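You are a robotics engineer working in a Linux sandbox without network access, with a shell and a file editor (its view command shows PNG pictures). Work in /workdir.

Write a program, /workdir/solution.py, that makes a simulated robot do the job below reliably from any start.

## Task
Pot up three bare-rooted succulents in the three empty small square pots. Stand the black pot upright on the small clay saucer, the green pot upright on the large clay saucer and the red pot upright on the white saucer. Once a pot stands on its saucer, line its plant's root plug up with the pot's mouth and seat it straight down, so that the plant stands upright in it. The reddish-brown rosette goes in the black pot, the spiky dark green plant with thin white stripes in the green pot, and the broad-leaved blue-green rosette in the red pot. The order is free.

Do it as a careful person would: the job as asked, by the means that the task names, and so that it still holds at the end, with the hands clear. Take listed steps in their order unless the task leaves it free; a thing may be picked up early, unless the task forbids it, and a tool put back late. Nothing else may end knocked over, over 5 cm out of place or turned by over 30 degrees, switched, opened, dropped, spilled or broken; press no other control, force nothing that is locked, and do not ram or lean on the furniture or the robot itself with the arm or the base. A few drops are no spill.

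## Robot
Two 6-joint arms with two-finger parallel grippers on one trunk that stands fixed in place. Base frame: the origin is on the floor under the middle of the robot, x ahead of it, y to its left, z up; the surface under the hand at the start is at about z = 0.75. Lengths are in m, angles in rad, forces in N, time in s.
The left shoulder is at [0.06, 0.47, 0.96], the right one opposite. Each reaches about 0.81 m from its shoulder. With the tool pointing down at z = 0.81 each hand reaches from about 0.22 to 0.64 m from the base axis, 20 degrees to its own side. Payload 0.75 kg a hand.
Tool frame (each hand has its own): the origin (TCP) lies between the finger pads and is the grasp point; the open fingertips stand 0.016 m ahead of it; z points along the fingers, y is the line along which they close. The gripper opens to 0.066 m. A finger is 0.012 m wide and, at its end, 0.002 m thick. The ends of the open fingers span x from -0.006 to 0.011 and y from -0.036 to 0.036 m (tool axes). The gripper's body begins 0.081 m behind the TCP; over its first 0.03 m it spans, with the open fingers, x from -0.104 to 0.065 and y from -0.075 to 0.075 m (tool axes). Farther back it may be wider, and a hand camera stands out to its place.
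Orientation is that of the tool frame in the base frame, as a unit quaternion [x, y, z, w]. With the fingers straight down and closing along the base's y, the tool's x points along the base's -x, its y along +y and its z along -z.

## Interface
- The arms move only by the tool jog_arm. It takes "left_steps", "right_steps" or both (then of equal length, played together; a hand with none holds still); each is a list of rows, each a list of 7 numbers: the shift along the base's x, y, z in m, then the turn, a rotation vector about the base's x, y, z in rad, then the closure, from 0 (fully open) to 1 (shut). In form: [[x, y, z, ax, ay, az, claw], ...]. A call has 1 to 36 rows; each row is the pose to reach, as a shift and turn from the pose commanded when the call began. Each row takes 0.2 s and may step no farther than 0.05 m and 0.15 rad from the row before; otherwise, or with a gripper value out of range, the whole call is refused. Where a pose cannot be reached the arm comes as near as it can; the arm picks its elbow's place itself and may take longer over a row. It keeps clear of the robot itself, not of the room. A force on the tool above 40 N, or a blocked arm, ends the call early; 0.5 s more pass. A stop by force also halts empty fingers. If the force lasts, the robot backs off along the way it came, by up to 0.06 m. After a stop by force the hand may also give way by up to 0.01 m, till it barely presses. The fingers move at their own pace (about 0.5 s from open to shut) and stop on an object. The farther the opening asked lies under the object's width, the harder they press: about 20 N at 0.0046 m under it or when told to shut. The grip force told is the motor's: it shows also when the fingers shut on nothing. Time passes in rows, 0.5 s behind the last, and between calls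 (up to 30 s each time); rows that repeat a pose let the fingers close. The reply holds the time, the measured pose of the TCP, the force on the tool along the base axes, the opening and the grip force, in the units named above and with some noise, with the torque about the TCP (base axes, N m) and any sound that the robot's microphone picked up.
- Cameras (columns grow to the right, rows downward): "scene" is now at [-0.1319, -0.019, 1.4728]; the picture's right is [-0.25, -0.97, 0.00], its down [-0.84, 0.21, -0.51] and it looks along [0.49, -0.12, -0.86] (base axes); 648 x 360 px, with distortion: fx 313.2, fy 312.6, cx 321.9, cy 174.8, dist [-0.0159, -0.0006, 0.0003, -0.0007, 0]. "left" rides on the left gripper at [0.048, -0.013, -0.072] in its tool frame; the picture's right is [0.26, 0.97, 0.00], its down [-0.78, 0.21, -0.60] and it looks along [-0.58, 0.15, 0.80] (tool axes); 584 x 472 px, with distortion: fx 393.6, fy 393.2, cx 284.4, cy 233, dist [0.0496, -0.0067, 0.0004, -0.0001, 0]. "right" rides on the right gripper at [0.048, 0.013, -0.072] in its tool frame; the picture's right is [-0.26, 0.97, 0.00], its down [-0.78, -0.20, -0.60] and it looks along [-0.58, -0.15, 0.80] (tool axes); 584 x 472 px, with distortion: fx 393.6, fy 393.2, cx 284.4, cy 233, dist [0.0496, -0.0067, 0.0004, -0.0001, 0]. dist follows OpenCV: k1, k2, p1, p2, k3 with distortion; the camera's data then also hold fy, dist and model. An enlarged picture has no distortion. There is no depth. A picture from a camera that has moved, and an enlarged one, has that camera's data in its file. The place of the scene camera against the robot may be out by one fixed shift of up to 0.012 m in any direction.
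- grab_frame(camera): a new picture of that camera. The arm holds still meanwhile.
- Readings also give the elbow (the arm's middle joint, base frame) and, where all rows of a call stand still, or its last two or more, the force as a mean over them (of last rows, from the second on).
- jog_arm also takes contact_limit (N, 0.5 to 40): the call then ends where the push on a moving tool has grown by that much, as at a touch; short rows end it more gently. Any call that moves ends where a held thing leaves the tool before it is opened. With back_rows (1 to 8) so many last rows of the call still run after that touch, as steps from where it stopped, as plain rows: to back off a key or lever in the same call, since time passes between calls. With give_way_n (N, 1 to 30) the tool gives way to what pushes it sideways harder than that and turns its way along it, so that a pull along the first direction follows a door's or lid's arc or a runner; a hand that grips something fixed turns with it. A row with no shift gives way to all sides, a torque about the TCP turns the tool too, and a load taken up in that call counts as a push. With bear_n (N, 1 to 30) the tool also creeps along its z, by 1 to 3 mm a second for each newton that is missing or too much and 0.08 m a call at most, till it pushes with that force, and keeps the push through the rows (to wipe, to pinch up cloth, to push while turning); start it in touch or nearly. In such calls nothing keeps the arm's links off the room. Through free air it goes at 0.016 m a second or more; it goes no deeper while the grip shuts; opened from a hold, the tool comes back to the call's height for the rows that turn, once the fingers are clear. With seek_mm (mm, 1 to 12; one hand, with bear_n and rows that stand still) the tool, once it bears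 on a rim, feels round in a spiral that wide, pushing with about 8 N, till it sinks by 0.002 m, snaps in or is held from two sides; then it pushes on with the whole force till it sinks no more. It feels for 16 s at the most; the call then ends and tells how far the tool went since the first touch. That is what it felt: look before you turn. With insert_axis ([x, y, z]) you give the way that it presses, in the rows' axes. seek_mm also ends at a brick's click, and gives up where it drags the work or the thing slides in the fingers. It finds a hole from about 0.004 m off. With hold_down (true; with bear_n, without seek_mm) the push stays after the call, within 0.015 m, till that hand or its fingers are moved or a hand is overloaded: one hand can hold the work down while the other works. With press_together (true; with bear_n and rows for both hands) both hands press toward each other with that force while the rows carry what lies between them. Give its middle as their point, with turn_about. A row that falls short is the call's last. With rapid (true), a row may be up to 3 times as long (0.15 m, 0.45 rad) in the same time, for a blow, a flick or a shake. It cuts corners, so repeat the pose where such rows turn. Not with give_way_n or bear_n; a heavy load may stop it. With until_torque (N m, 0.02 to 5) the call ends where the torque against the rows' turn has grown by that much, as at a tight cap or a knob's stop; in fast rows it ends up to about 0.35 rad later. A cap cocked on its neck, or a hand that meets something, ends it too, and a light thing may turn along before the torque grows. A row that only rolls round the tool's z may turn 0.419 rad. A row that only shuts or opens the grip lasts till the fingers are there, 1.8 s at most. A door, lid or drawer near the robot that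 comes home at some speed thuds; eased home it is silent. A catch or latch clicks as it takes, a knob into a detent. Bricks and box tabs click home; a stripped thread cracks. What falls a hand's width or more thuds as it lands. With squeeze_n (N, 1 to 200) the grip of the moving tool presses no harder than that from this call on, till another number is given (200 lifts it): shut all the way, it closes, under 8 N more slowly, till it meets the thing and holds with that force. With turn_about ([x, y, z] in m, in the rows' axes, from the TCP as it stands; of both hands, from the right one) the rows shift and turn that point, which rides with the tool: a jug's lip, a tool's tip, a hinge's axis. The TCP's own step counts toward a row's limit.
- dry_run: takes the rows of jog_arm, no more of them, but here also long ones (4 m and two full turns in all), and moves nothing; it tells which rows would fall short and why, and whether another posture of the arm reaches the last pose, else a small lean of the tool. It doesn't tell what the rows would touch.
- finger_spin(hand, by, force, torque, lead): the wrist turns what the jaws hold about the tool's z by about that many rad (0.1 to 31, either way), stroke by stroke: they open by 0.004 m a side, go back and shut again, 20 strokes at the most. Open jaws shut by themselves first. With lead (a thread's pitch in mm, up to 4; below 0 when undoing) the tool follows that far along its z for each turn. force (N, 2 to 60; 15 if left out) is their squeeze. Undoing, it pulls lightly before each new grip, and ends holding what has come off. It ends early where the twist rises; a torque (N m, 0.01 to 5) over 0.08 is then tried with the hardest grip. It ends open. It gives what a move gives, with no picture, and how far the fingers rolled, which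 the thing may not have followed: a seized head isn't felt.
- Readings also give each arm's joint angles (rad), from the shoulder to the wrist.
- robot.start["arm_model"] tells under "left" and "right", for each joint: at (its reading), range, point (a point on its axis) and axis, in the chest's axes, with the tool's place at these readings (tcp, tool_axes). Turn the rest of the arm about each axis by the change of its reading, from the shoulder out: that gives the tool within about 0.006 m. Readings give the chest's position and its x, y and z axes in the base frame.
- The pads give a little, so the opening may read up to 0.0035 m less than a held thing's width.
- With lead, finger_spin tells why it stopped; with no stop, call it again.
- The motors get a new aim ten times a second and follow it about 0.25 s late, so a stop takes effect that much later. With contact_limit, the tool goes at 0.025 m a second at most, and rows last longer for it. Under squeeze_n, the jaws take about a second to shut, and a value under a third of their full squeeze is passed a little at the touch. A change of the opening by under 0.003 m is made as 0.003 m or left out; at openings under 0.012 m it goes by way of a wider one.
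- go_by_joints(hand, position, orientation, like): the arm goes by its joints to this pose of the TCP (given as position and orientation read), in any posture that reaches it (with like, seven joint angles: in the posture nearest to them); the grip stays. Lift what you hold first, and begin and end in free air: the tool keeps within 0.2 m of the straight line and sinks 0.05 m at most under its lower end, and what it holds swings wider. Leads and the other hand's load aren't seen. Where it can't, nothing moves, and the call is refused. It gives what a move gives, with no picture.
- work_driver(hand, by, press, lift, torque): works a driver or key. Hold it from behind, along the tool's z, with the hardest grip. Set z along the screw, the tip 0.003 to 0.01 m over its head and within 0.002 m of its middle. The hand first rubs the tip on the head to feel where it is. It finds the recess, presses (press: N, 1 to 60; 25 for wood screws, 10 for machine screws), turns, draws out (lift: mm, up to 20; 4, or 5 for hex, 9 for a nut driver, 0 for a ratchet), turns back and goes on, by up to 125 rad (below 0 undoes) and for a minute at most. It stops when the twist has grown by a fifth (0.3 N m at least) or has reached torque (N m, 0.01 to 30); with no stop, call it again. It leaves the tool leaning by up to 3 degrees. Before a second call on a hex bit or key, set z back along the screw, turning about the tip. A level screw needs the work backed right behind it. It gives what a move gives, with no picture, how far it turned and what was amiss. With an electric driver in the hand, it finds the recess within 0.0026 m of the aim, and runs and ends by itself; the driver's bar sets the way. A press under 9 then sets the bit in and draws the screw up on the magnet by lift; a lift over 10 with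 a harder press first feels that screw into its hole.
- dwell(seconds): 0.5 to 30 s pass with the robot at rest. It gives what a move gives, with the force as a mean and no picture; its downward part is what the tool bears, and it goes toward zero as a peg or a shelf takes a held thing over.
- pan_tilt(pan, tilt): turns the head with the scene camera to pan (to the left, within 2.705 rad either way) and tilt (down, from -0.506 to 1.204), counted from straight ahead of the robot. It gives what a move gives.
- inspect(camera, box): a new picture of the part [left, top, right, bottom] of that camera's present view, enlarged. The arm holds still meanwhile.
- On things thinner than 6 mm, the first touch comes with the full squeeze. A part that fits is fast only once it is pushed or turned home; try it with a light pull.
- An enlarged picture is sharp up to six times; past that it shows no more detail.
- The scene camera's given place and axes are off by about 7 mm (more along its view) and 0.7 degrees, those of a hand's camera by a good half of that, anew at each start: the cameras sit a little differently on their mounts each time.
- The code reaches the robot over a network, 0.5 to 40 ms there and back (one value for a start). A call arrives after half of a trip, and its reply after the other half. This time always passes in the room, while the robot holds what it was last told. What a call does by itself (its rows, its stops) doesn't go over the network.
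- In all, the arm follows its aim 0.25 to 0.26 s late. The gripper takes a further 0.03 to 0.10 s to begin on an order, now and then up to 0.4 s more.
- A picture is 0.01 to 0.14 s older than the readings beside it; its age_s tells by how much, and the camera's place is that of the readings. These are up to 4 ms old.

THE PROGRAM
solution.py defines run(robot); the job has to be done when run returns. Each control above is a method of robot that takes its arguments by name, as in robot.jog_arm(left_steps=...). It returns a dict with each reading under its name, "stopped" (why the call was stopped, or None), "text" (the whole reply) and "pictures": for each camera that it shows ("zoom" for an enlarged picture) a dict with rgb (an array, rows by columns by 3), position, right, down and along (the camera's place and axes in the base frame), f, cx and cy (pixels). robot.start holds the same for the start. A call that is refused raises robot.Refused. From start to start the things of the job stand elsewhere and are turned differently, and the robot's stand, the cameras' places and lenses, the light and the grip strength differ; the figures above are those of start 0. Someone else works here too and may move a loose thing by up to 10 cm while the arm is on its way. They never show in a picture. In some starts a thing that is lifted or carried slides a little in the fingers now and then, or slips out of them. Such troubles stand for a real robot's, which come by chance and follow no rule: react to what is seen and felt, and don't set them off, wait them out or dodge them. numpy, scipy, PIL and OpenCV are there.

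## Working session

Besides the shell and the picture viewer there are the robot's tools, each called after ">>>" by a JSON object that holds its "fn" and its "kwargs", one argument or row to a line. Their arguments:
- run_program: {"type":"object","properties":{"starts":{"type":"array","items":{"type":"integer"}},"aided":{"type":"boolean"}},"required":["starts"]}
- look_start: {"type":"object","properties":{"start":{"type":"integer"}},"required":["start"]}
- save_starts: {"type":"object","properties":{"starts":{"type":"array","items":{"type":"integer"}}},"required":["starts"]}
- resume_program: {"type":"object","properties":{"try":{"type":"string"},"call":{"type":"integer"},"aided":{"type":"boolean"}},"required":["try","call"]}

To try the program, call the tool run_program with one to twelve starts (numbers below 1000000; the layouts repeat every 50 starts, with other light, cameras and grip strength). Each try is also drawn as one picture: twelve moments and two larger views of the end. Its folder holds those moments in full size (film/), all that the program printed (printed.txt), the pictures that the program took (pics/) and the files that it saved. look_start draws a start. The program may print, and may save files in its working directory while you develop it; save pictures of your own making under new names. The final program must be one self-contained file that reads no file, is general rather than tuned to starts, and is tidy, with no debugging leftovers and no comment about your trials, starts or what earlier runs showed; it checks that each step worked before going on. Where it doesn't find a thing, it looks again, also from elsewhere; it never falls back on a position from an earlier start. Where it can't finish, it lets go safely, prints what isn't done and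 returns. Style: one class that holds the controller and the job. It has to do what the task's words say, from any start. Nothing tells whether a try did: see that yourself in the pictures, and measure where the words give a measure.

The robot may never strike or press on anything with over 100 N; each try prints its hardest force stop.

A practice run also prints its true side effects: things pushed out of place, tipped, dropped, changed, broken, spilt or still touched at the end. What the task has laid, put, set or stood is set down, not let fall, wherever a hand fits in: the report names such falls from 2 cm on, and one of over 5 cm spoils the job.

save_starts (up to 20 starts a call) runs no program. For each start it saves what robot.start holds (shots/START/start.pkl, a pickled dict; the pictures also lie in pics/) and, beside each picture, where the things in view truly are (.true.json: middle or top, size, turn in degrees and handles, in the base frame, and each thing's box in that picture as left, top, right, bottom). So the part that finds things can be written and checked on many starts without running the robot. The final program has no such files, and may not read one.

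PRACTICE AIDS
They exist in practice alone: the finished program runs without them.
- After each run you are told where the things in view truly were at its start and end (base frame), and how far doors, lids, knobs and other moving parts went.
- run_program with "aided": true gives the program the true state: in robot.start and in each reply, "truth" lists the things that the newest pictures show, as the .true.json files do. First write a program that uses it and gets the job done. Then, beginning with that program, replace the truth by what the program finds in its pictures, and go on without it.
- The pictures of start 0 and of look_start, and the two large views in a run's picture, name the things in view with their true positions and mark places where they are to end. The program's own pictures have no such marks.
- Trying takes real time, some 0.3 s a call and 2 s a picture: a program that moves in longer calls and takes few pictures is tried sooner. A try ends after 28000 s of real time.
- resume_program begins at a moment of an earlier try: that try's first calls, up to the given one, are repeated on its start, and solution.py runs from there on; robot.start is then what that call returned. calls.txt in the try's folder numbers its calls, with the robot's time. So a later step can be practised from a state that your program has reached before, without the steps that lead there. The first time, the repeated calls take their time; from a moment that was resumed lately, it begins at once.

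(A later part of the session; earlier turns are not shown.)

>>> {"fn": "run_program", "kwargs": {
  "starts": [163,164,165,166,167,168,169,170,171,172,173,174],
  "aided": true
}}

```text
start 163: the program ran to its end; ended at 415 s after 247 calls; force stops 0; side effects: none; picture: runs/042_start163/film.png
truly, at the start (base frame, m): red houseleek nursery pot middle [0.341, 0.208, 0.779], turned 91.0 degrees; pot saucer top [0.455, 0.184, 0.758], turned 30.0 degrees; zebra haworthia nursery pot middle [0.322, 0.009, 0.779], turned -92.0 degrees; clay saucer top [0.477, 0.003, 0.758], turned -165.0 degrees; blue echeveria nursery pot middle [0.343, -0.232, 0.779], turned -6.0 degrees; saucer top [0.481, -0.218, 0.754], turned 94.0 degrees; red houseleek middle [0.448, 0.331, 0.793], turned 126.0 degrees; pot spare top [0.341, 0.208, 0.753], turned 91.0 degrees; zebra haworthia middle [0.311, 0.108, 0.803], turned -14.0 degrees; pot spare top [0.322, 0.009, 0.753], turned -92.0 degrees; blue echeveria middle [0.298, -0.103, 0.797], turned 73.0 degrees; pot red top [0.343, -0.232, 0.753], turned -6.0 degrees; plant saucer middle [0.455, 0.184, 0.76], turned 30.0 degrees; clay saucer middle [0.477, 0.003, 0.764], turned -165.0 degrees; metal scoop middle [0.595, 0.3, 0.771], turned 82.0 degrees; white saucer middle [0.481, -0.218, 0.761], turned 94.0 degrees
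truly, at the end (base frame, m): red houseleek nursery pot middle [0.454, 0.183, 0.787], turned -37.0 degrees; pot saucer top [0.455, 0.184, 0.758], turned 30.0 degrees; zebra haworthia nursery pot middle [0.476, 0.003, 0.787], turned -129.0 degrees; clay saucer top [0.477, 0.003, 0.758], turned -165.0 degrees; blue echeveria nursery pot middle [0.481, -0.218, 0.783], turned 29.0 degrees; saucer top [0.481, -0.218, 0.754], turned 94.0 degrees; red houseleek middle [0.454, 0.186, 0.804], turned 143.0 degrees; pot spare top [0.454, 0.183, 0.761], turned -37.0 degrees; zebra haworthia middle [0.479, 0.005, 0.814], turned 51.0 degrees; pot spare top [0.476, 0.003, 0.761], turned -129.0 degrees; blue echeveria middle [0.484, -0.214, 0.804], turned 119.0 degrees; pot red top [0.481, -0.218, 0.757], turned 29.0 degrees; white saucer middle [0.481, -0.218, 0.761], turned 94.0 degrees; plant saucer middle [0.455, 0.184, 0.76], turned 30.0 degrees; metal scoop middle [0.595, 0.3, 0.771], turned 82.0 degrees; watering jug middle [0.635, 0.585, 0.822], turned 110.0 degrees
Setback: the black pot is not where it should be

start 164: the program ran to its end; ended at 406 s after 235 calls; force stops 0; side effects: none; picture: runs/042_start164/film.png
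truly, at the start (base frame, m): red houseleek nursery pot middle [0.383, 0.122, 0.779], turned 129.0 degrees; pot saucer top [0.416, 0.26, 0.758], turned -7.0 degrees; zebra haworthia nursery pot middle [0.27, -0.059, 0.779], turned 4.0 degrees; clay saucer top [0.44, -0.034, 0.758], turned -23.0 degrees; blue echeveria nursery pot middle [0.257, -0.358, 0.779], turned 167.0 degrees; saucer top [0.454, -0.26, 0.754], turned -4.0 degrees; red houseleek middle [0.285, 0.388, 0.793], turned 81.0 degrees; pot spare top [0.383, 0.122, 0.753], turned 129.0 degrees; zebra haworthia middle [0.258, 0.059, 0.803], turned -138.0 degrees; pot spare top [0.27, -0.059, 0.753], turned 4.0 degrees; blue echeveria middle [0.272, -0.22, 0.797], turned -45.0 degrees; pot red top [0.257, -0.358, 0.753], turned 167.0 degrees; clay saucer middle [0.44, -0.034, 0.764], turned -23.0 degrees; plant saucer middle [0.416, 0.26, 0.76], turned -7.0 degrees; white saucer middle [0.454, -0.26, 0.761], turned -4.0 degrees; metal scoop middle [0.545, 0.25, 0.771], turned 82.0 degrees
truly, at the end (base frame, m): red houseleek nursery pot middle [0.417, 0.259, 0.787], turned 149.0 degrees; pot saucer top [0.416, 0.26, 0.758], turned -7.0 degrees; zebra haworthia nursery pot middle [0.438, -0.035, 0.787], turned -42.0 degrees; clay saucer top [0.44, -0.034, 0.758], turned -23.0 degrees; blue echeveria nursery pot middle [0.452, -0.26, 0.783], turned -62.0 degrees; saucer top [0.454, -0.26, 0.754], turned -4.0 degrees; red houseleek middle [0.418, 0.256, 0.804], turned -31.0 degrees; pot spare top [0.417, 0.259, 0.761], turned 149.0 degrees; zebra haworthia middle [0.436, -0.037, 0.814], turned -130.0 degrees; pot spare top [0.438, -0.035, 0.761], turned -42.0 degrees; blue echeveria middle [0.449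, -0.264, 0.804], turned -62.0 degrees; pot red top [0.452, -0.26, 0.757], turned -62.0 degrees; plant saucer middle [0.416, 0.26, 0.76], turned -7.0 degrees; white saucer middle [0.454, -0.26, 0.761], turned -4.0 degrees; watering jug middle [0.585, 0.535, 0.822], turned 110.0 degrees; metal scoop middle [0.545, 0.25, 0.771], turned 82.0 degrees
truly, parts that move: plant mister trigger turns from 0 (shut) to 20 (open) degrees: -0 at the start, -0 to -0 on the way, -0 at the end
Setback: the spiky plant is not where it should be

start 165: the program ran to its end; ended at 411 s after 241 calls; force stops 0; side effects: none; picture: runs/042_start165/film.png
truly, at the start (base frame, m): red houseleek nursery pot middle [0.255, 0.08, 0.779], turned -98.0 degrees; pot saucer top [0.417, 0.197, 0.758], turned 175.0 degrees; zebra haworthia nursery pot middle [0.365, -0.228, 0.779], turned -35.0 degrees; clay saucer top [0.428, -0.04, 0.758], turned 117.0 degrees; blue echeveria nursery pot middle [0.257, -0.437, 0.779], turned 162.0 degrees; saucer top [0.46, -0.403, 0.754], turned -149.0 degrees; red houseleek middle [0.261, 0.32, 0.793], turned 63.0 degrees; pot spare top [0.255, 0.08, 0.753], turned -98.0 degrees; zebra haworthia middle [0.257, -0.037, 0.803], turned 27.0 degrees; pot spare top [0.365, -0.228, 0.753], turned -35.0 degrees; blue echeveria middle [0.264, -0.321, 0.797], turned 177.0 degrees; pot red top [0.257, -0.437, 0.753], turned 162.0 degrees; clay saucer middle [0.428, -0.04, 0.764], turned 117.0 degrees; white saucer middle [0.46, -0.403, 0.761], turned -149.0 degrees; plant saucer middle [0.417, 0.197, 0.76], turned 175.0 degrees; green echeveria middle [0.655, -0.281, 0.801], turned -89.0 degrees
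truly, at the end (base frame, m): red houseleek nursery pot middle [0.417, 0.198, 0.787], turned -38.0 degrees; pot saucer top [0.417, 0.197, 0.758], turned 175.0 degrees; zebra haworthia nursery pot middle [0.428, -0.039, 0.787], turned 49.0 degrees; clay saucer top [0.428, -0.04, 0.758], turned 117.0 degrees; blue echeveria nursery pot middle [0.458, -0.404, 0.783], turned -82.0 degrees; saucer top [0.46, -0.403, 0.754], turned -149.0 degrees; red houseleek middle [0.418, 0.196, 0.804], turned -38.0 degrees; pot spare top [0.417, 0.198, 0.761], turned -38.0 degrees; zebra haworthia middle [0.429, -0.037, 0.814], turned 48.0 degrees; pot spare top [0.428, -0.039, 0.761], turned 49.0 degrees; blue echeveria middle [0.462, -0.401, 0.804], turned 96.0 degrees; pot red top [0.458, -0.404, 0.757], turned -82.0 degrees; white saucer middle [0.46, -0.403, 0.761], turned -149.0 degrees; watering jug middle [0.585, 0.485, 0.822], turned 110.0 degrees; plant saucer middle [0.417, 0.197, 0.76], turned 175.0 degrees; metal scoop middle [0.545, 0.2, 0.771], turned 82.0 degrees
truly, parts that move: plant mister trigger turns from 0 (shut) to 20 (open) degrees: -0 at the start, -0 to -0 on the way, -0 at the end
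Setback: the black pot is not where it should be

start 166: the program ran to its end; ended at 387 s after 237 calls; force stops 0; side effects: none; picture: runs/042_start166/film.png
truly, at the start (base frame, m): red houseleek nursery pot middle [0.35, 0.166, 0.779], turned -177.0 degrees; pot saucer top [0.453, 0.217, 0.758], turned 83.0 degrees; zebra haworthia nursery pot middle [0.314, -0.096, 0.779], turned -164.0 degrees; clay saucer top [0.509, 0.003, 0.758], turned 93.0 degrees; blue echeveria nursery pot middle [0.322, -0.324, 0.779], turned -80.0 degrees; saucer top [0.475, -0.205, 0.754], turned 95.0 degrees; red houseleek middle [0.327, 0.395, 0.793], turned 115.0 degrees; pot spare top [0.35, 0.166, 0.753], turned -177.0 degrees; zebra haworthia middle [0.344, 0.056, 0.803], turned 113.0 degrees; pot spare top [0.314, -0.096, 0.753], turned -164.0 degrees; blue echeveria middle [0.299, -0.226, 0.797], turned -100.0 degrees; pot red top [0.322, -0.324, 0.753], turned -80.0 degrees; plant saucer middle [0.453, 0.217, 0.76], turned 83.0 degrees; white saucer middle [0.475, -0.205, 0.761], turned 95.0 degrees; clay saucer middle [0.509, 0.003, 0.764], turned 93.0 degrees; metal scoop middle [0.595, 0.25, 0.771], turned 82.0 degrees
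truly, at the end (base frame, m): red houseleek nursery pot middle [0.453, 0.215, 0.787], turned -121.0 degrees; pot saucer top [0.453, 0.217, 0.758], turned 83.0 degrees; zebra haworthia nursery pot middle [0.509, 0.003, 0.787], turned 137.0 degrees; clay saucer top [0.509, 0.003, 0.758], turned 93.0 degrees; blue echeveria nursery pot middle [0.475, -0.204, 0.783], turned -147.0 degrees; saucer top [0.475, -0.205, 0.754], turned 95.0 degrees; red houseleek middle [0.452, 0.217, 0.804], turned 149.0 degrees; pot spare top [0.453, 0.215, 0.761], turned -121.0 degrees; zebra haworthia middle [0.511, 0.005, 0.814], turned 47.0 degrees; pot spare top [0.509, 0.003, 0.761], turned 137.0 degrees; blue echeveria middle [0.47, -0.201, 0.804], turned -148.0 degrees; pot red top [0.475, -0.204, 0.757], turned -147.0 degrees; plant saucer middle [0.453, 0.217, 0.76], turned 83.0 degrees; watering jug middle [0.635, 0.535, 0.822], turned 110.0 degrees; white saucer middle [0.475, -0.205, 0.761], turned 95.0 degrees; metal scoop middle [0.595, 0.25, 0.771], turned 82.0 degrees
truly, parts that move: plant mister trigger turns from 0 (shut) to 20 (open) degrees: -0 at the start, -0 to -0 on the way, -0 at the end

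start 167: the program ran to its end; ended at 385 s after 240 calls; force stops 0; side effects: none; picture: runs/042_start167/film.png
truly, at the start (base frame, m): red houseleek nursery pot middle [0.366, 0.202, 0.779], turned -160.0 degrees; pot saucer top [0.42, 0.305, 0.758], turned -9.0 degrees; zebra haworthia nursery pot middle [0.246, -0.043, 0.779], turned 13.0 degrees; clay saucer top [0.452, 0.062, 0.758], turned 90.0 degrees; blue echeveria nursery pot middle [0.259, -0.26, 0.779], turned -120.0 degrees; saucer top [0.435, -0.212, 0.754], turned -12.0 degrees; red houseleek middle [0.272, 0.305, 0.793], turned 25.0 degrees; pot spare top [0.366, 0.202, 0.753], turned -160.0 degrees; zebra haworthia middle [0.306, 0.058, 0.803], turned 52.0 degrees; blue echeveria middle [0.25, -0.151, 0.797], turned -65.0 degrees; pot red top [0.259, -0.26, 0.753], turned -120.0 degrees; clay saucer middle [0.452, 0.062, 0.764], turned 90.0 degrees; plant saucer middle [0.42, 0.305, 0.76], turned -9.0 degrees; white saucer middle [0.435, -0.212, 0.761], turned -12.0 degrees; metal scoop middle [0.545, 0.3, 0.771], turned 82.0 degrees; potting mix tub middle [0.625, 0.085, 0.785], turned -90.0 degrees
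truly, at the end (base frame, m): red houseleek nursery pot middle [0.419, 0.305, 0.787], turned -114.0 degrees; pot saucer top [0.42, 0.305, 0.758], turned -9.0 degrees; zebra haworthia nursery pot middle [0.448, 0.063, 0.787], turned 45.0 degrees; blue echeveria nursery pot middle [0.432, -0.211, 0.783], turned -145.0 degrees; saucer top [0.435, -0.212, 0.754], turned -12.0 degrees; red houseleek middle [0.421, 0.306, 0.804], turned 66.0 degrees; pot spare top [0.419, 0.305, 0.761], turned -114.0 degrees; zebra haworthia middle [0.451, 0.065, 0.814], turned 44.0 degrees; pot spare top [0.448, 0.063, 0.761], turned 45.0 degrees; blue echeveria middle [0.43, -0.215, 0.804], turned -54.0 degrees; pot red top [0.432, -0.211, 0.757], turned -145.0 degrees; plant saucer middle [0.42, 0.305, 0.76], turned -9.0 degrees; watering jug middle [0.585, 0.585, 0.822], turned 110.0 degrees; white saucer middle [0.435, -0.212, 0.761], turned -12.0 degrees; metal scoop middle [0.545, 0.3, 0.771], turned 82.0 degrees; plant mister trigger middle [0.715, 0.361, 0.93], turned to -0.0 degrees (shut 0.0, open 20.0)
truly, parts that move: plant mister trigger turns from 0 (shut) to 20 (open) degrees: -0 at the start, -0 to -0 on the way, -0 at the end
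Setback: the reddish rosette is not where it should be

start 168: the program ran to its end; ended at 1056 s after 324 calls; force stops 0; side effects: none; picture: runs/042_start168/film.png
truly, at the start (base frame, m): red houseleek nursery pot middle [0.284, 0.122, 0.779], turned 84.0 degrees; pot saucer top [0.4, 0.251, 0.758], turned 108.0 degrees; zebra haworthia nursery pot middle [0.276, -0.188, 0.779], turned -101.0 degrees; clay saucer top [0.437, -0.02, 0.758], turned -178.0 degrees; blue echeveria nursery pot middle [0.326, -0.419, 0.779], turned -3.0 degrees; saucer top [0.435, -0.22, 0.754], turned -178.0 degrees; red houseleek middle [0.254, 0.205, 0.793], turned 110.0 degrees; pot spare top [0.284, 0.122, 0.753], turned 84.0 degrees; zebra haworthia middle [0.304, -0.006, 0.803], turned -156.0 degrees; pot spare top [0.276, -0.188, 0.753], turned -101.0 degrees; blue echeveria middle [0.283, -0.31, 0.797], turned 113.0 degrees; pot red top [0.326, -0.419, 0.753], turned -3.0 degrees; clay saucer middle [0.437, -0.02, 0.764], turned -178.0 degrees; plant saucer middle [0.4, 0.251, 0.76], turned 108.0 degrees; metal scoop middle [0.545, 0.25, 0.771], turned 82.0 degrees; white saucer middle [0.435, -0.22, 0.761], turned -178.0 degrees
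truly, at the end (base frame, m): red houseleek nursery pot middle [0.399, 0.251, 0.787], turned 148.0 degrees; pot saucer top [0.4, 0.251, 0.758], turned 108.0 degrees; zebra haworthia nursery pot middle [0.433, -0.02, 0.787], turned -41.0 degrees; blue echeveria nursery pot middle [0.433, -0.22, 0.783], turned -57.0 degrees; saucer top [0.435, -0.22, 0.754], turned -179.0 degrees; red houseleek middle [0.254, 0.205, 0.793], turned 110.0 degrees; pot spare top [0.399, 0.251, 0.761], turned 148.0 degrees; zebra haworthia middle [0.431, -0.018, 0.814], turned 139.0 degrees; pot spare top [0.433, -0.02, 0.761], turned -41.0 degrees; blue echeveria middle [0.435, -0.215, 0.804], turned 122.0 degrees; pot red top [0.433, -0.22, 0.757], turned -57.0 degrees; plant saucer middle [0.4, 0.251, 0.76], turned 108.0 degrees; watering jug middle [0.585, 0.535, 0.822], turned 110.0 degrees; white saucer middle [0.435, -0.22, 0.761], turned -179.0 degrees; metal scoop middle [0.545, 0.25, 0.771], turned 82.0 degrees; plant mister trigger middle [0.715, 0.311, 0.93], turned to -0.0 degrees (shut 0.0, open 20.0)
truly, parts that move: plant mister trigger turns from 0 (shut) to 20 (open) degrees: -0 at the start, -0 to -0 on the way, -0 at the end
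Not done: the reddish rosette does not stand in the black pot

start 169: the program ran to its end; ended at 469 s after 271 calls; force stops 0; side effects: none; picture: runs/042_start169/film.png
truly, at the start (base frame, m): red houseleek nursery pot middle [0.406, 0.182, 0.779], turned 178.0 degrees; pot saucer top [0.521, 0.194, 0.758], turned -87.0 degrees; zebra haworthia nursery pot middle [0.387, -0.058, 0.779], turned 6.0 degrees; clay saucer top [0.532, 0.017, 0.758], turned -21.0 degrees; blue echeveria nursery pot middle [0.466, -0.332, 0.779], turned -177.0 degrees; saucer top [0.51, -0.2, 0.754], turned -90.0 degrees; red houseleek middle [0.425, 0.337, 0.793], turned -10.0 degrees; pot spare top [0.406, 0.182, 0.753], turned 178.0 degrees; zebra haworthia middle [0.35, 0.055, 0.803], turned 103.0 degrees; pot spare top [0.387, -0.058, 0.753], turned 6.0 degrees; blue echeveria middle [0.359, -0.287, 0.797], turned -170.0 degrees; pot red top [0.466, -0.332, 0.753], turned -177.0 degrees; plant saucer middle [0.521, 0.194, 0.76], turned -87.0 degrees; clay saucer middle [0.532, 0.017, 0.764], turned -21.0 degrees; white saucer middle [0.51, -0.2, 0.761], turned -90.0 degrees; metal scoop middle [0.645, 0.3, 0.771], turned 82.0 degrees
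truly, at the end (base frame, m): red houseleek nursery pot middle [0.516, 0.198, 0.787], turned -116.0 degrees; pot saucer top [0.521, 0.194, 0.758], turned -87.0 degrees; zebra haworthia nursery pot middle [0.534, 0.024, 0.787], turned -44.0 degrees; clay saucer top [0.532, 0.017, 0.758], turned -21.0 degrees; blue echeveria nursery pot middle [0.507, -0.2, 0.783], turned 119.0 degrees; saucer top [0.51, -0.2, 0.754], turned -90.0 degrees; red houseleek middle [0.519, 0.198, 0.804], turned 64.0 degrees; pot spare top [0.516, 0.198, 0.761], turned -116.0 degrees; zebra haworthia middle [0.536, 0.026, 0.814], turned 46.0 degrees; pot spare top [0.534, 0.024, 0.761], turned -44.0 degrees; blue echeveria middle [0.51, -0.197, 0.804], turned 119.0 degrees; pot red top [0.507, -0.2, 0.757], turned 119.0 degrees; white saucer middle [0.51, -0.2, 0.761], turned -90.0 degrees; plant saucer middle [0.521, 0.194, 0.76], turned -87.0 degrees; metal scoop middle [0.645, 0.3, 0.771], turned 82.0 degrees; watering jug middle [0.685, 0.585, 0.822], turned 110.0 degrees
Setback: the spiky plant is not where it should be

start 170: the program ran to its end; ended at 504 s after 301 calls; force stops 0; side effects: none; picture: runs/042_start170/film.png
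truly, at the start (base frame, m): red houseleek nursery pot middle [0.357, 0.165, 0.779], turned -90.0 degrees; pot saucer top [0.514, 0.231, 0.758], turned 160.0 degrees; zebra haworthia nursery pot middle [0.353, -0.094, 0.779], turned -165.0 degrees; clay saucer top [0.524, 0.027, 0.758], turned 105.0 degrees; blue echeveria nursery pot middle [0.378, -0.383, 0.779], turned 143.0 degrees; saucer top [0.561, -0.19, 0.754], turned -81.0 degrees; red houseleek middle [0.489, 0.397, 0.793], turned -114.0 degrees; pot spare top [0.357, 0.165, 0.753], turned -90.0 degrees; zebra haworthia middle [0.371, 0.091, 0.803], turned -90.0 degrees; pot spare top [0.353, -0.094, 0.753], turned -165.0 degrees; blue echeveria middle [0.369, -0.184, 0.797], turned 91.0 degrees; pot red top [0.378, -0.383, 0.753], turned 143.0 degrees; white saucer middle [0.561, -0.19, 0.761], turned -81.0 degrees; clay saucer middle [0.524, 0.027, 0.764], turned 105.0 degrees; plant saucer middle [0.514, 0.231, 0.76], turned 160.0 degrees
truly, at the end (base frame, m): red houseleek nursery pot middle [0.514, 0.234, 0.787], turned -27.0 degrees; pot saucer top [0.514, 0.231, 0.758], turned 160.0 degrees; zebra haworthia nursery pot middle [0.52, 0.029, 0.787], turned -133.0 degrees; blue echeveria nursery pot middle [0.557, -0.194, 0.783], turned 26.0 degrees; saucer top [0.561, -0.19, 0.754], turned -80.0 degrees; red houseleek middle [0.513, 0.234, 0.804], turned -117.0 degrees; pot spare top [0.514, 0.234, 0.761], turned -27.0 degrees; zebra haworthia middle [0.518, 0.028, 0.814], turned -133.0 degrees; pot spare top [0.52, 0.029, 0.761], turned -133.0 degrees; blue echeveria middle [0.559, -0.19, 0.804], turned 115.0 degrees; pot red top [0.557, -0.194, 0.757], turned 26.0 degrees; plant saucer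 middle [0.514, 0.231, 0.76], turned 160.0 degrees; metal scoop middle [0.645, 0.3, 0.771], turned 82.0 degrees; watering jug middle [0.685, 0.585, 0.822], turned 110.0 degrees; white saucer middle [0.561, -0.19, 0.761], turned -80.0 degrees
Setback: the red pot is not where it should be
Setback: the red pot is not where it should be
Setback: the red pot is not where it should be

start 171: the program ran to its end; ended at 384 s after 219 calls; force stops 0; side effects: none; picture: runs/042_start171/film.png
truly, at the start (base frame, m): red houseleek nursery pot middle [0.39, 0.18, 0.779], turned -126.0 degrees; pot saucer top [0.509, 0.118, 0.758], turned 109.0 degrees; zebra haworthia nursery pot middle [0.349, -0.123, 0.779], turned -93.0 degrees; clay saucer top [0.5, -0.043, 0.758], turned -84.0 degrees; blue echeveria nursery pot middle [0.378, -0.351, 0.779], turned -88.0 degrees; saucer top [0.54, -0.241, 0.754], turned -11.0 degrees; red houseleek middle [0.456, 0.289, 0.793], turned -73.0 degrees; pot spare top [0.39, 0.18, 0.753], turned -126.0 degrees; zebra haworthia middle [0.349, -0.013, 0.803], turned -68.0 degrees; pot spare top [0.349, -0.123, 0.753], turned -93.0 degrees; blue echeveria middle [0.356, -0.229, 0.797], turned 27.0 degrees; pot red top [0.378, -0.351, 0.753], turned -88.0 degrees; plant saucer middle [0.509, 0.118, 0.76], turned 109.0 degrees; clay saucer middle [0.5, -0.043, 0.764], turned -84.0 degrees; white saucer middle [0.54, -0.241, 0.761], turned -11.0 degrees; metal scoop middle [0.645, 0.25, 0.771], turned 82.0 degrees
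truly, at the end (base frame, m): red houseleek nursery pot middle [0.506, 0.121, 0.787], turned 144.0 degrees; pot saucer top [0.509, 0.118, 0.758], turned 109.0 degrees; zebra haworthia nursery pot middle [0.499, -0.044, 0.787], turned -140.0 degrees; clay saucer top [0.5, -0.043, 0.758], turned -84.0 degrees; blue echeveria nursery pot middle [0.534, -0.241, 0.783], turned -157.0 degrees; red houseleek middle [0.504, 0.121, 0.804], turned -126.0 degrees; pot spare top [0.506, 0.121, 0.761], turned 144.0 degrees; zebra haworthia middle [0.496, -0.045, 0.814], turned -138.0 degrees; pot spare top [0.499, -0.044, 0.761], turned -140.0 degrees; blue echeveria middle [0.537, -0.237, 0.804], turned 114.0 degrees; pot red top [0.534, -0.241, 0.757], turned -157.0 degrees; white saucer middle [0.54, -0.241, 0.761], turned -11.0 degrees; watering jug middle [0.685, 0.535, 0.822], turned 110.0 degrees

start 172: the program ran to its end; ended at 395 s after 234 calls; force stops 0; side effects: none; picture: runs/042_start172/film.png
truly, at the start (base frame, m): red houseleek nursery pot middle [0.347, 0.167, 0.779], turned 36.0 degrees; pot saucer top [0.511, 0.288, 0.758], turned 121.0 degrees; zebra haworthia nursery pot middle [0.396, -0.044, 0.779], turned -179.0 degrees; clay saucer top [0.512, -0.029, 0.758], turned -1.0 degrees; blue echeveria nursery pot middle [0.352, -0.299, 0.779], turned -45.0 degrees; saucer top [0.563, -0.266, 0.754], turned 159.0 degrees; red houseleek middle [0.376, 0.372, 0.793], turned 142.0 degrees; pot spare top [0.347, 0.167, 0.753], turned 36.0 degrees; zebra haworthia middle [0.379, 0.052, 0.803], turned -5.0 degrees; pot spare top [0.396, -0.044, 0.753], turned -179.0 degrees; blue echeveria middle [0.358, -0.184, 0.797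], turned 70.0 degrees; pot red top [0.352, -0.299, 0.753], turned -45.0 degrees; plant saucer middle [0.511, 0.288, 0.76], turned 121.0 degrees; white saucer middle [0.563, -0.266, 0.761], turned 159.0 degrees; clay saucer middle [0.512, -0.029, 0.764], turned -1.0 degrees; metal scoop middle [0.645, 0.25, 0.771], turned 82.0 degrees
truly, at the end (base frame, m): red houseleek nursery pot middle [0.511, 0.288, 0.787], turned 70.0 degrees; pot saucer top [0.511, 0.288, 0.758], turned 121.0 degrees; zebra haworthia nursery pot middle [0.505, -0.027, 0.787], turned 138.0 degrees; blue echeveria nursery pot middle [0.56, -0.265, 0.783], turned -163.0 degrees; saucer top [0.563, -0.266, 0.754], turned 159.0 degrees; red houseleek middle [0.51, 0.291, 0.804], turned 159.0 degrees; pot spare top [0.511, 0.288, 0.761], turned 70.0 degrees; zebra haworthia middle [0.506, -0.028, 0.814], turned -42.0 degrees; pot spare top [0.505, -0.027, 0.761], turned 138.0 degrees; blue echeveria middle [0.564, -0.262, 0.804], turned 107.0 degrees; pot red top [0.56, -0.265, 0.757], turned -163.0 degrees; plant saucer middle [0.511, 0.288, 0.76], turned 121.0 degrees; white saucer middle [0.563, -0.266, 0.761], turned 159.0 degrees; watering jug middle [0.685, 0.535, 0.822], turned 110.0 degrees
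truly, parts that move: plant mister trigger turns from 0 (shut) to 20 (open) degrees: -0 at the start, -0 to -0 on the way, -0 at the end

start 173: the program ran to its end; ended at 388 s after 239 calls; force stops 0; side effects: none; picture: runs/042_start173/film.png
truly, at the start (base frame, m): red houseleek nursery pot middle [0.331, 0.132, 0.779], turned -48.0 degrees; pot saucer top [0.457, 0.133, 0.758], turned 116.0 degrees; zebra haworthia nursery pot middle [0.347, -0.073, 0.779], turned 105.0 degrees; clay saucer top [0.492, -0.072, 0.758], turned -171.0 degrees; blue echeveria nursery pot middle [0.32, -0.448, 0.779], turned -9.0 degrees; saucer top [0.489, -0.371, 0.754], turned 169.0 degrees; red houseleek middle [0.36, 0.31, 0.793], turned -12.0 degrees; pot spare top [0.331, 0.132, 0.753], turned -48.0 degrees; zebra haworthia middle [0.308, 0.013, 0.803], turned -101.0 degrees; pot spare top [0.347, -0.073, 0.753], turned 105.0 degrees; blue echeveria middle [0.316, -0.292, 0.797], turned 142.0 degrees; pot red top [0.32, -0.448, 0.753], turned -9.0 degrees; plant saucer middle [0.457, 0.133, 0.76], turned 116.0 degrees; clay saucer middle [0.492, -0.072, 0.764], turned -171.0 degrees; white saucer middle [0.489, -0.371, 0.761], turned 169.0 degrees; metal scoop middle [0.595, 0.2, 0.771], turned 82.0 degrees
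truly, at the end (base frame, m): red houseleek nursery pot middle [0.457, 0.135, 0.787], turned -40.0 degrees; pot saucer top [0.457, 0.133, 0.758], turned 116.0 degrees; zebra haworthia nursery pot middle [0.49, -0.072, 0.787], turned 40.0 degrees; blue echeveria nursery pot middle [0.489, -0.369, 0.783], turned 102.0 degrees; saucer top [0.489, -0.371, 0.754], turned 169.0 degrees; red houseleek middle [0.456, 0.132, 0.804], turned -40.0 degrees; pot spare top [0.457, 0.135, 0.761], turned -40.0 degrees; zebra haworthia middle [0.488, -0.07, 0.814], turned 130.0 degrees; pot spare top [0.49, -0.072, 0.761], turned 40.0 degrees; blue echeveria middle [0.493, -0.366, 0.804], turned 100.0 degrees; pot red top [0.489, -0.369, 0.757], turned 102.0 degrees; white saucer middle [0.489, -0.371, 0.761], turned 169.0 degrees; watering jug middle [0.635, 0.485, 0.822], turned 110.0 degrees; plant saucer middle [0.457, 0.133, 0.76], turned 116.0 degrees; metal scoop middle [0.595, 0.2, 0.771], turned 82.0 degrees
truly, parts that move: plant mister trigger turns from 0 (shut) to 20 (open) degrees: -0 at the start, -0 to -0 on the way, -0 at the end

start 174: the program ran to its end; ended at 366 s after 219 calls; force stops 0; side effects: none; picture: runs/042_start174/film.png
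truly, at the start (base frame, m): red houseleek nursery pot middle [0.292, 0.125, 0.779], turned -103.0 degrees; pot saucer top [0.388, 0.28, 0.758], turned 58.0 degrees; zebra haworthia nursery pot middle [0.272, -0.074, 0.779], turned -48.0 degrees; clay saucer top [0.421, -0.012, 0.758], turned 104.0 degrees; blue echeveria nursery pot middle [0.245, -0.337, 0.779], turned 97.0 degrees; saucer top [0.457, -0.354, 0.754], turned -161.0 degrees; red houseleek middle [0.25, 0.251, 0.793], turned -77.0 degrees; zebra haworthia middle [0.254, 0.019, 0.803], turned 77.0 degrees; pot spare top [0.272, -0.074, 0.753], turned -48.0 degrees; blue echeveria middle [0.286, -0.224, 0.797], turned 36.0 degrees; clay saucer middle [0.421, -0.012, 0.764], turned 104.0 degrees; plant saucer middle [0.388, 0.28, 0.76], turned 58.0 degrees; metal scoop middle [0.545, 0.25, 0.771], turned 82.0 degrees; potting mix tub middle [0.625, 0.035, 0.785], turned -90.0 degrees; white saucer middle [0.457, -0.354, 0.761], turned -161.0 degrees; spoon middle [0.622, 0.25, 0.759], turned -84.0 degrees
truly, at the end (base frame, m): red houseleek nursery pot middle [0.385, 0.278, 0.787], turned -29.0 degrees; pot saucer top [0.388, 0.28, 0.758], turned 58.0 degrees; zebra haworthia nursery pot middle [0.42, -0.009, 0.787], turned -130.0 degrees; blue echeveria nursery pot middle [0.455, -0.351, 0.783], turned -167.0 degrees; saucer top [0.457, -0.354, 0.754], turned -161.0 degrees; red houseleek middle [0.385, 0.276, 0.804], turned -29.0 degrees; pot spare top [0.385, 0.278, 0.761], turned -29.0 degrees; zebra haworthia middle [0.423, -0.007, 0.814], turned 50.0 degrees; blue echeveria middle [0.459, -0.347, 0.804], turned 103.0 degrees; pot red top [0.455, -0.351, 0.757], turned -167.0 degrees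; plant saucer middle [0.388, 0.28, 0.76], turned 58.0 degrees; white saucer middle [0.457, -0.354, 0.761], turned -161.0 degrees; watering jug middle [0.585, 0.535, 0.822], turned 110.0 degrees; metal scoop middle [0.545, 0.25, 0.771], turned 82.0 degrees; plant mister trigger middle [0.715, 0.311, 0.93], turned to -0.0 degrees (shut 0.0, open 20.0); coral cactus middle [0.678, -0.489, 0.772], turned 33.0 degrees
truly, parts that move: plant mister trigger turns from 0 (shut) to 20 (open) degrees: -0 at the start, -0 to -0 on the way, -0 at the end
```

```bash
cd /workdir; python3 dev/lg.py 042_start168 0 400 x | cut -c1-330 | grep -v "GRIP\|RELEASE\|PLACE"; python3 dev/lg.py 042_start168 0 45 v | grep HOU | cut -c1-260; echo; python3 dev/lg.py 042_start170 0 400 x | cut -c1-150 | grep -v "GRIP\|RELEASE\|PLACE\|FOUND\|SURVEY"
```

```text
0 SURVEY
39 FOUND wS[7.1 4.0 -0.1|0] lS[6.0 4.0 -0.1|0] sS[5.4 4.2 0.0|0] rP[7.1 4.0 0.3|0] gP[6.9 2.9 0.2|0] bP[5.8 3.0 0|1] ECH[7.2 3.6 -0.2|1] HAW[5.8 2.2 -0.1|-0] HOU MISSING
39 PICK bP left cost 0.11 side 270 pitch 0.05 rel yaw -39 [0.284, 0.122, 0.779] yaw 84.0 tilt 0 foot 0.75
67 SURVEY
96 FOUND wS[6.3 1.3 -0.1|0] lS[5.7 1.2 -0.3|0] sS[4.8 1.6 0.3|0|t1/0] rP[5.9 1.7 0.4|0] gP[5.6 0.3 0.3|0] bP[5.7 2.1 0|-1|t1/0] ECH[6.0 1.1 -0.3|1] HAW[4.4 -0.8 -0.1|-0] HOU MISSING
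96 PICK rP right cost 0.22 side 90 pitch 0.05 rel yaw 76 [0.326, -0.419, 0.779] yaw -3.0 tilt 0 foot 0.75
119 SURVEY
148 FOUND wS[6.1 1.0 -0.5|0] lS[5.2 1.1 -0.2|0] sS[4.7 1.7 0.3|0|t1/0] rP[6.5 1.1 -0.5|1|t1/0] gP[4.8 0.6 0.4|0] bP[5.6 2.2 0|-1|t1/0] ECH[5.0 1.3 -0.4|1] HAW[3.9 -0.6 -0.2|-0] HOU MISSING
148 PICK ECH right cost 0.22 side 310 pitch 0.05 rel yaw 29 [0.283, -0.31, 0.797] yaw 113.0 tilt 0 foot 0.75
178 SURVEY
206 FOUND wS[5.5 1.3 0.4|0] lS[5.6 1.4 -0.3|0] sS[5.0 2.0 0.4|0|t1/0] rP[6.5 1.2 -0.2|0|t1/0] gP[5.0 0.8 0.3|0] bP[5.9 2.6 0.1|-1|t1/0] ECH[5.1 1.0 -0.6|1] HAW[4.4 -0.3 -0.3|-0] HOU MISSING
206 PICK gP right cost 0.58 side 0 pitch 0.25 rel yaw -63 [0.276, -0.188, 0.779] yaw -101.0 tilt 0 foot 0.75
231 SURVEY
260 FOUND wS[5.3 1.2 0.4|0] lS[5.0 1.2 0.3|0] sS[5.0 1.9 0.4|0|t1/0] rP[6.9 1.2 -0.5|-1|t1/0] gP[6.9 1.0 -0.4|0|t1/0] bP[5.9 2.5 0.1|-1|t1/0] ECH[6.2 1.0 -2.4|1] HAW[4.3 -0.3 -0.3|-0] HOU MISSING
260 PICK HAW right cost 0.70 side 230 pitch 0.45 rel yaw 12 [0.304, 006, 0.803] yaw -156.0 tilt 0 foot 0.75
296 SURVEY
324 FOUND wS[5.5 1.0 0.4|0] lS[5.0 1.0 0.7|0] sS[5.5 1.9 0.5|0|t1/0] rP[7.0 1.1 -0.6|-1|t1/0] gP[6.3 1.0 0.5|0|t2/0] bP[6.5 2.5 0.2|-1|t1/0] ECH[6.4 0.8 -2.5|1] HAW[5.8 -0.3 0.4|0|t2/0] HOU MISSING
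16 s: HOU 189 0.16 [168.3 112.8 0|167]; HOU 184 0.14 [167.5 117.0 0|180]
17 s: HOU 168 0.15 [47.6 -124.6 0|-114]; HOU 171 0.17 [54.4 -116.1 0|42]
18 s: HOU 171 0.15 [27.1 76.0 0|77]; HOU 177 0.15 [25.4 84.0 0|155]
19 s: HOU 188 0.21 [50.3 286.5 0|-113]; HOU 175 0.21 [51.7 287.7 0|90]
20 s: HOU 172 0.14 [96.2 299.7 0|-71]; HOU 174 0.15 [99.2 302.0 0|67]
21 s: HOU 167 0.15 [136.4 -130.1 0|-18]; HOU 179 0.21 [133.9 -114.6 0|-38]
22 s: HOU 167 0.16 [73.4 139.9 0|-85]; HOU 180 0.14 [73.7 140.1 0|-172]
23 s: HOU 186 0.24 [271.7 150.1 23.5|-78|t94/0]; HOU 174 0.20 [269.2 146.9 21.8|94|t87/0]; HOU 173 0.17 [254.3 163.3 20.5|110|t83/0]; HOU 177 0.16 [266.4 145.4 18.7|-97|t87/0]; HOU 208 0.21 [259.9 59.0 22.5|35|t86/0]
24 s: HOU 151 0.29 [96.8 -46.8 19.3|97|t82/0]; HOU 158 0.24 [125.7 -69.4 23.2|-62|t83/0]; HOU 174 0.25 [90.8 -45.7 23.2|164|t82/0]; HOU 166 0.22 [118.3 -53.4 21.7|138|t78/0]; HOU 145 0.29 [107.9 -52.9 18.6|74|t80/0]
25 s: HOU 191 0.24 [-1.6 77.5 23.7|61|t73/0]; HOU 172 0.21 [6.3 74.1 24.0|111|t82/0]; HOU 212 0.24 [-1.6 79.0 23.9|93|t72/0]; HOU 171 0.17 [0.7 98.3 19.4|83|t87/0]; HOU 217 0.18 [-1.5 111.9 23.9|-109|t76/0]
26 s: HOU 181 0.35 [-2.9 356.3 18.6|61|t87/0]; HOU 196 0.31 [-3.9 358.1 21.5|-118|t89/0]; HOU 180 0.27 [-8.8 347.0 24.0|80|t86/0]; HOU 211 0.26 [-4.2 360.2 21.6|-129|t84/0]; HOU 189 0.30 [-1.9 360.7 18.4|46|t93/0]
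27 s: HOU 172 0.23 [231.7 -105.8 19.1|29|t83/0]; HOU 190 0.22 [212.4 -71.1 22.1|147|t80/0]; HOU 178 0.24 [232.1 -104.2 19.0|-108|t84/0]; HOU 172 0.22 [230.6 -108.1 21.7|143|t76/0]; HOU 181 0.25 [231.8 -104.7 22.1|-133|t76/0]
28 s: HOU 175 0.16 [262.5 340.9 22.3|-44|t81/0]; HOU 194 0.22 [250.7 211.9 23.4|157|t88/0]; HOU 195 0.22 [254.3 356.7 23.5|160|t94/0]; HOU 173 0.17 [325.0 266.1 23.2|69|t85/0]; HOU 176 0.17 [284.6 336.5 23.9|-37|t89/0]
29 s: HOU 182 0.17 [158.1 216.4 23.0|-8|t94/0]; HOU 195 0.24 [105.7 236.7 22.7|-42|t88/0]; HOU 179 0.22 [145.2 209.5 22.8|122|t82/0]; HOU 173 0.13 [163.4 185.6 21.7|-146|t80/0]; HOU 211 0.18 [67.1 233.2 22.5|-169|t91/0]
31 l: F 69 0.94 ; HOU 153 0.04 [93.7 132.2 0.0|21]; HOU 146 0.06 [91.9 135.0 0|103]; HOU 174 0.05 [168.3 283.7 0|-56]; HOU 153 0.08 [163.1 285.8 0|145]; HOU 102 0.14 [44.7 366.6 0|149]; HOU 74 0.14 [45.5 366.7 0.0|63]; HOU 171 0.10 [220.5 234.8 0.0|-37]; HOU 1
33 l: F 69 0.94 ; HAW 271 0.76 [9.9 13.0 0.0|-1]; bP 150 0.65 [10.6 13.8 0|1]; HOU 9 0.00 [249.0 -132.4 0.0|-65]; HOU 45 0.29 [253.3 -160.4 0.0|67]; HOU 122 0.15 [55.3 64.7 0|-126]; HOU 124 0.15 [55.3 65.1 0|147]; HOU 166 0.06 [179.8 -33.9 0.0|86]; HOU 181 0.0
36 r: F 68 0.96 ; ECH 178 0.68 [10.3 11.8 0|2]; rP 188 0.68 [10.7 9.3 0.4|0]; HOU 154 0.13 [126.5 -569.6 0.0|93]; HOU 156 0.17 [110.3 -572.5 0.0|-13]; HOU 155 0.09 [101.0 -565.7 0.0|40]; HOU 155 0.40 [87.6 -614.2 0.0|-20]; HOU 163 0.25 [172.5 -532.5 0|-109]; H
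38 r: F 68 0.86 ; HAW 172 0.62 [7.8 3.2 0.0|-0]; gP 192 0.76 [6.9 2.9 0.2|0]; HOU 179 0.18 [270.4 -248.3 0|40]; HOU 181 0.20 [271.7 -248.7 0|-133]; HOU 162 0.24 [19.2 -425.1 0.0|140]; HOU 163 0.32 [20.9 -423.5 0.0|-122]; HOU 113 0.10 [51.1 -339.8 0.0|59]; HOU 
39 FOUND wS[7.1 4.0 -0.1|0] lS[6.0 4.0 -0.1|0] sS[5.4 4.2 0.0|0] rP[7.1 4.0 0.3|0] gP[6.9 2.9 0.2|0] bP[5.8 3.0 0|1] ECH[7.2 3.6 -0.2|1] HAW[5.8 2.2 -0.1|-0] HOU MISSING


28 PICK bP left cost 0.18 side 270 pitch 0.05 rel yaw -44 [0.357, 0.165, 0.779] yaw -90 tilt 0 foot 0.75
60 PICK HOU left cost 0.18 side 130 pitch 0.05 rel yaw 26 [0.489, 0.397, 0.793] yaw -114.0 tilt 0 foot 0.75
92 PICK rP right cost 0.45 side 90 pitch 0.25 rel yaw 128 [0.378, -0.383, 0.779] yaw 143.0 tilt 0 foot 0.75
129 PICK rP right cost 0.40 side 0 pitch 0.25 rel yaw -0 [0.565, -0.229, 0.785] yaw 23.0 tilt 4 foot 0.754
131 BACKOUT rP right cost 0.40 side 0 pitch 0.25 rel yaw -0 [0.565, -0.229, 0.785] yaw 23.0 tilt 4 foot 0.754
137 PICK rP right cost 0.68 side 0 pitch 0.25 rel yaw -3 [0.565, -0.229, 0.785] yaw 23.0 tilt 4 foot 0.754
139 BACKOUT rP right cost 0.68 side 0 pitch 0.25 rel yaw -3 [0.565, -0.229, 0.785] yaw 23.0 tilt 4 foot 0.754
145 PICK rP right cost 0.70 side 0 pitch 0.45 rel yaw -3 [0.565, -0.229, 0.785] yaw 23.0 tilt 4 foot 0.754
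147 BACKOUT rP right cost 0.70 side 0 pitch 0.45 rel yaw -3 [0.565, -0.229, 0.785] yaw 23.0 tilt 4 foot 0.754
153 PICK gP left cost 0.98 side 270 pitch 0.45 rel yaw -12 [0.353, 094, 0.779] yaw -165.0 tilt 0 foot 0.75
189 PICK rP right cost 0.99 side 0 pitch 0.25 rel yaw -2 [0.565, -0.229, 0.785] yaw 23.0 tilt 4 foot 0.754
229 PICK ECH right cost 0.49 side 310 pitch 0.25 rel yaw -1 [0.369, -0.184, 0.797] yaw 91.0 tilt 0 foot 0.75
264 PICK HAW left cost 1.10 side 90 pitch 0.60 rel yaw 52 [0.371, 0.091, 0.803] yaw -90 tilt 0 foot 0.75
```

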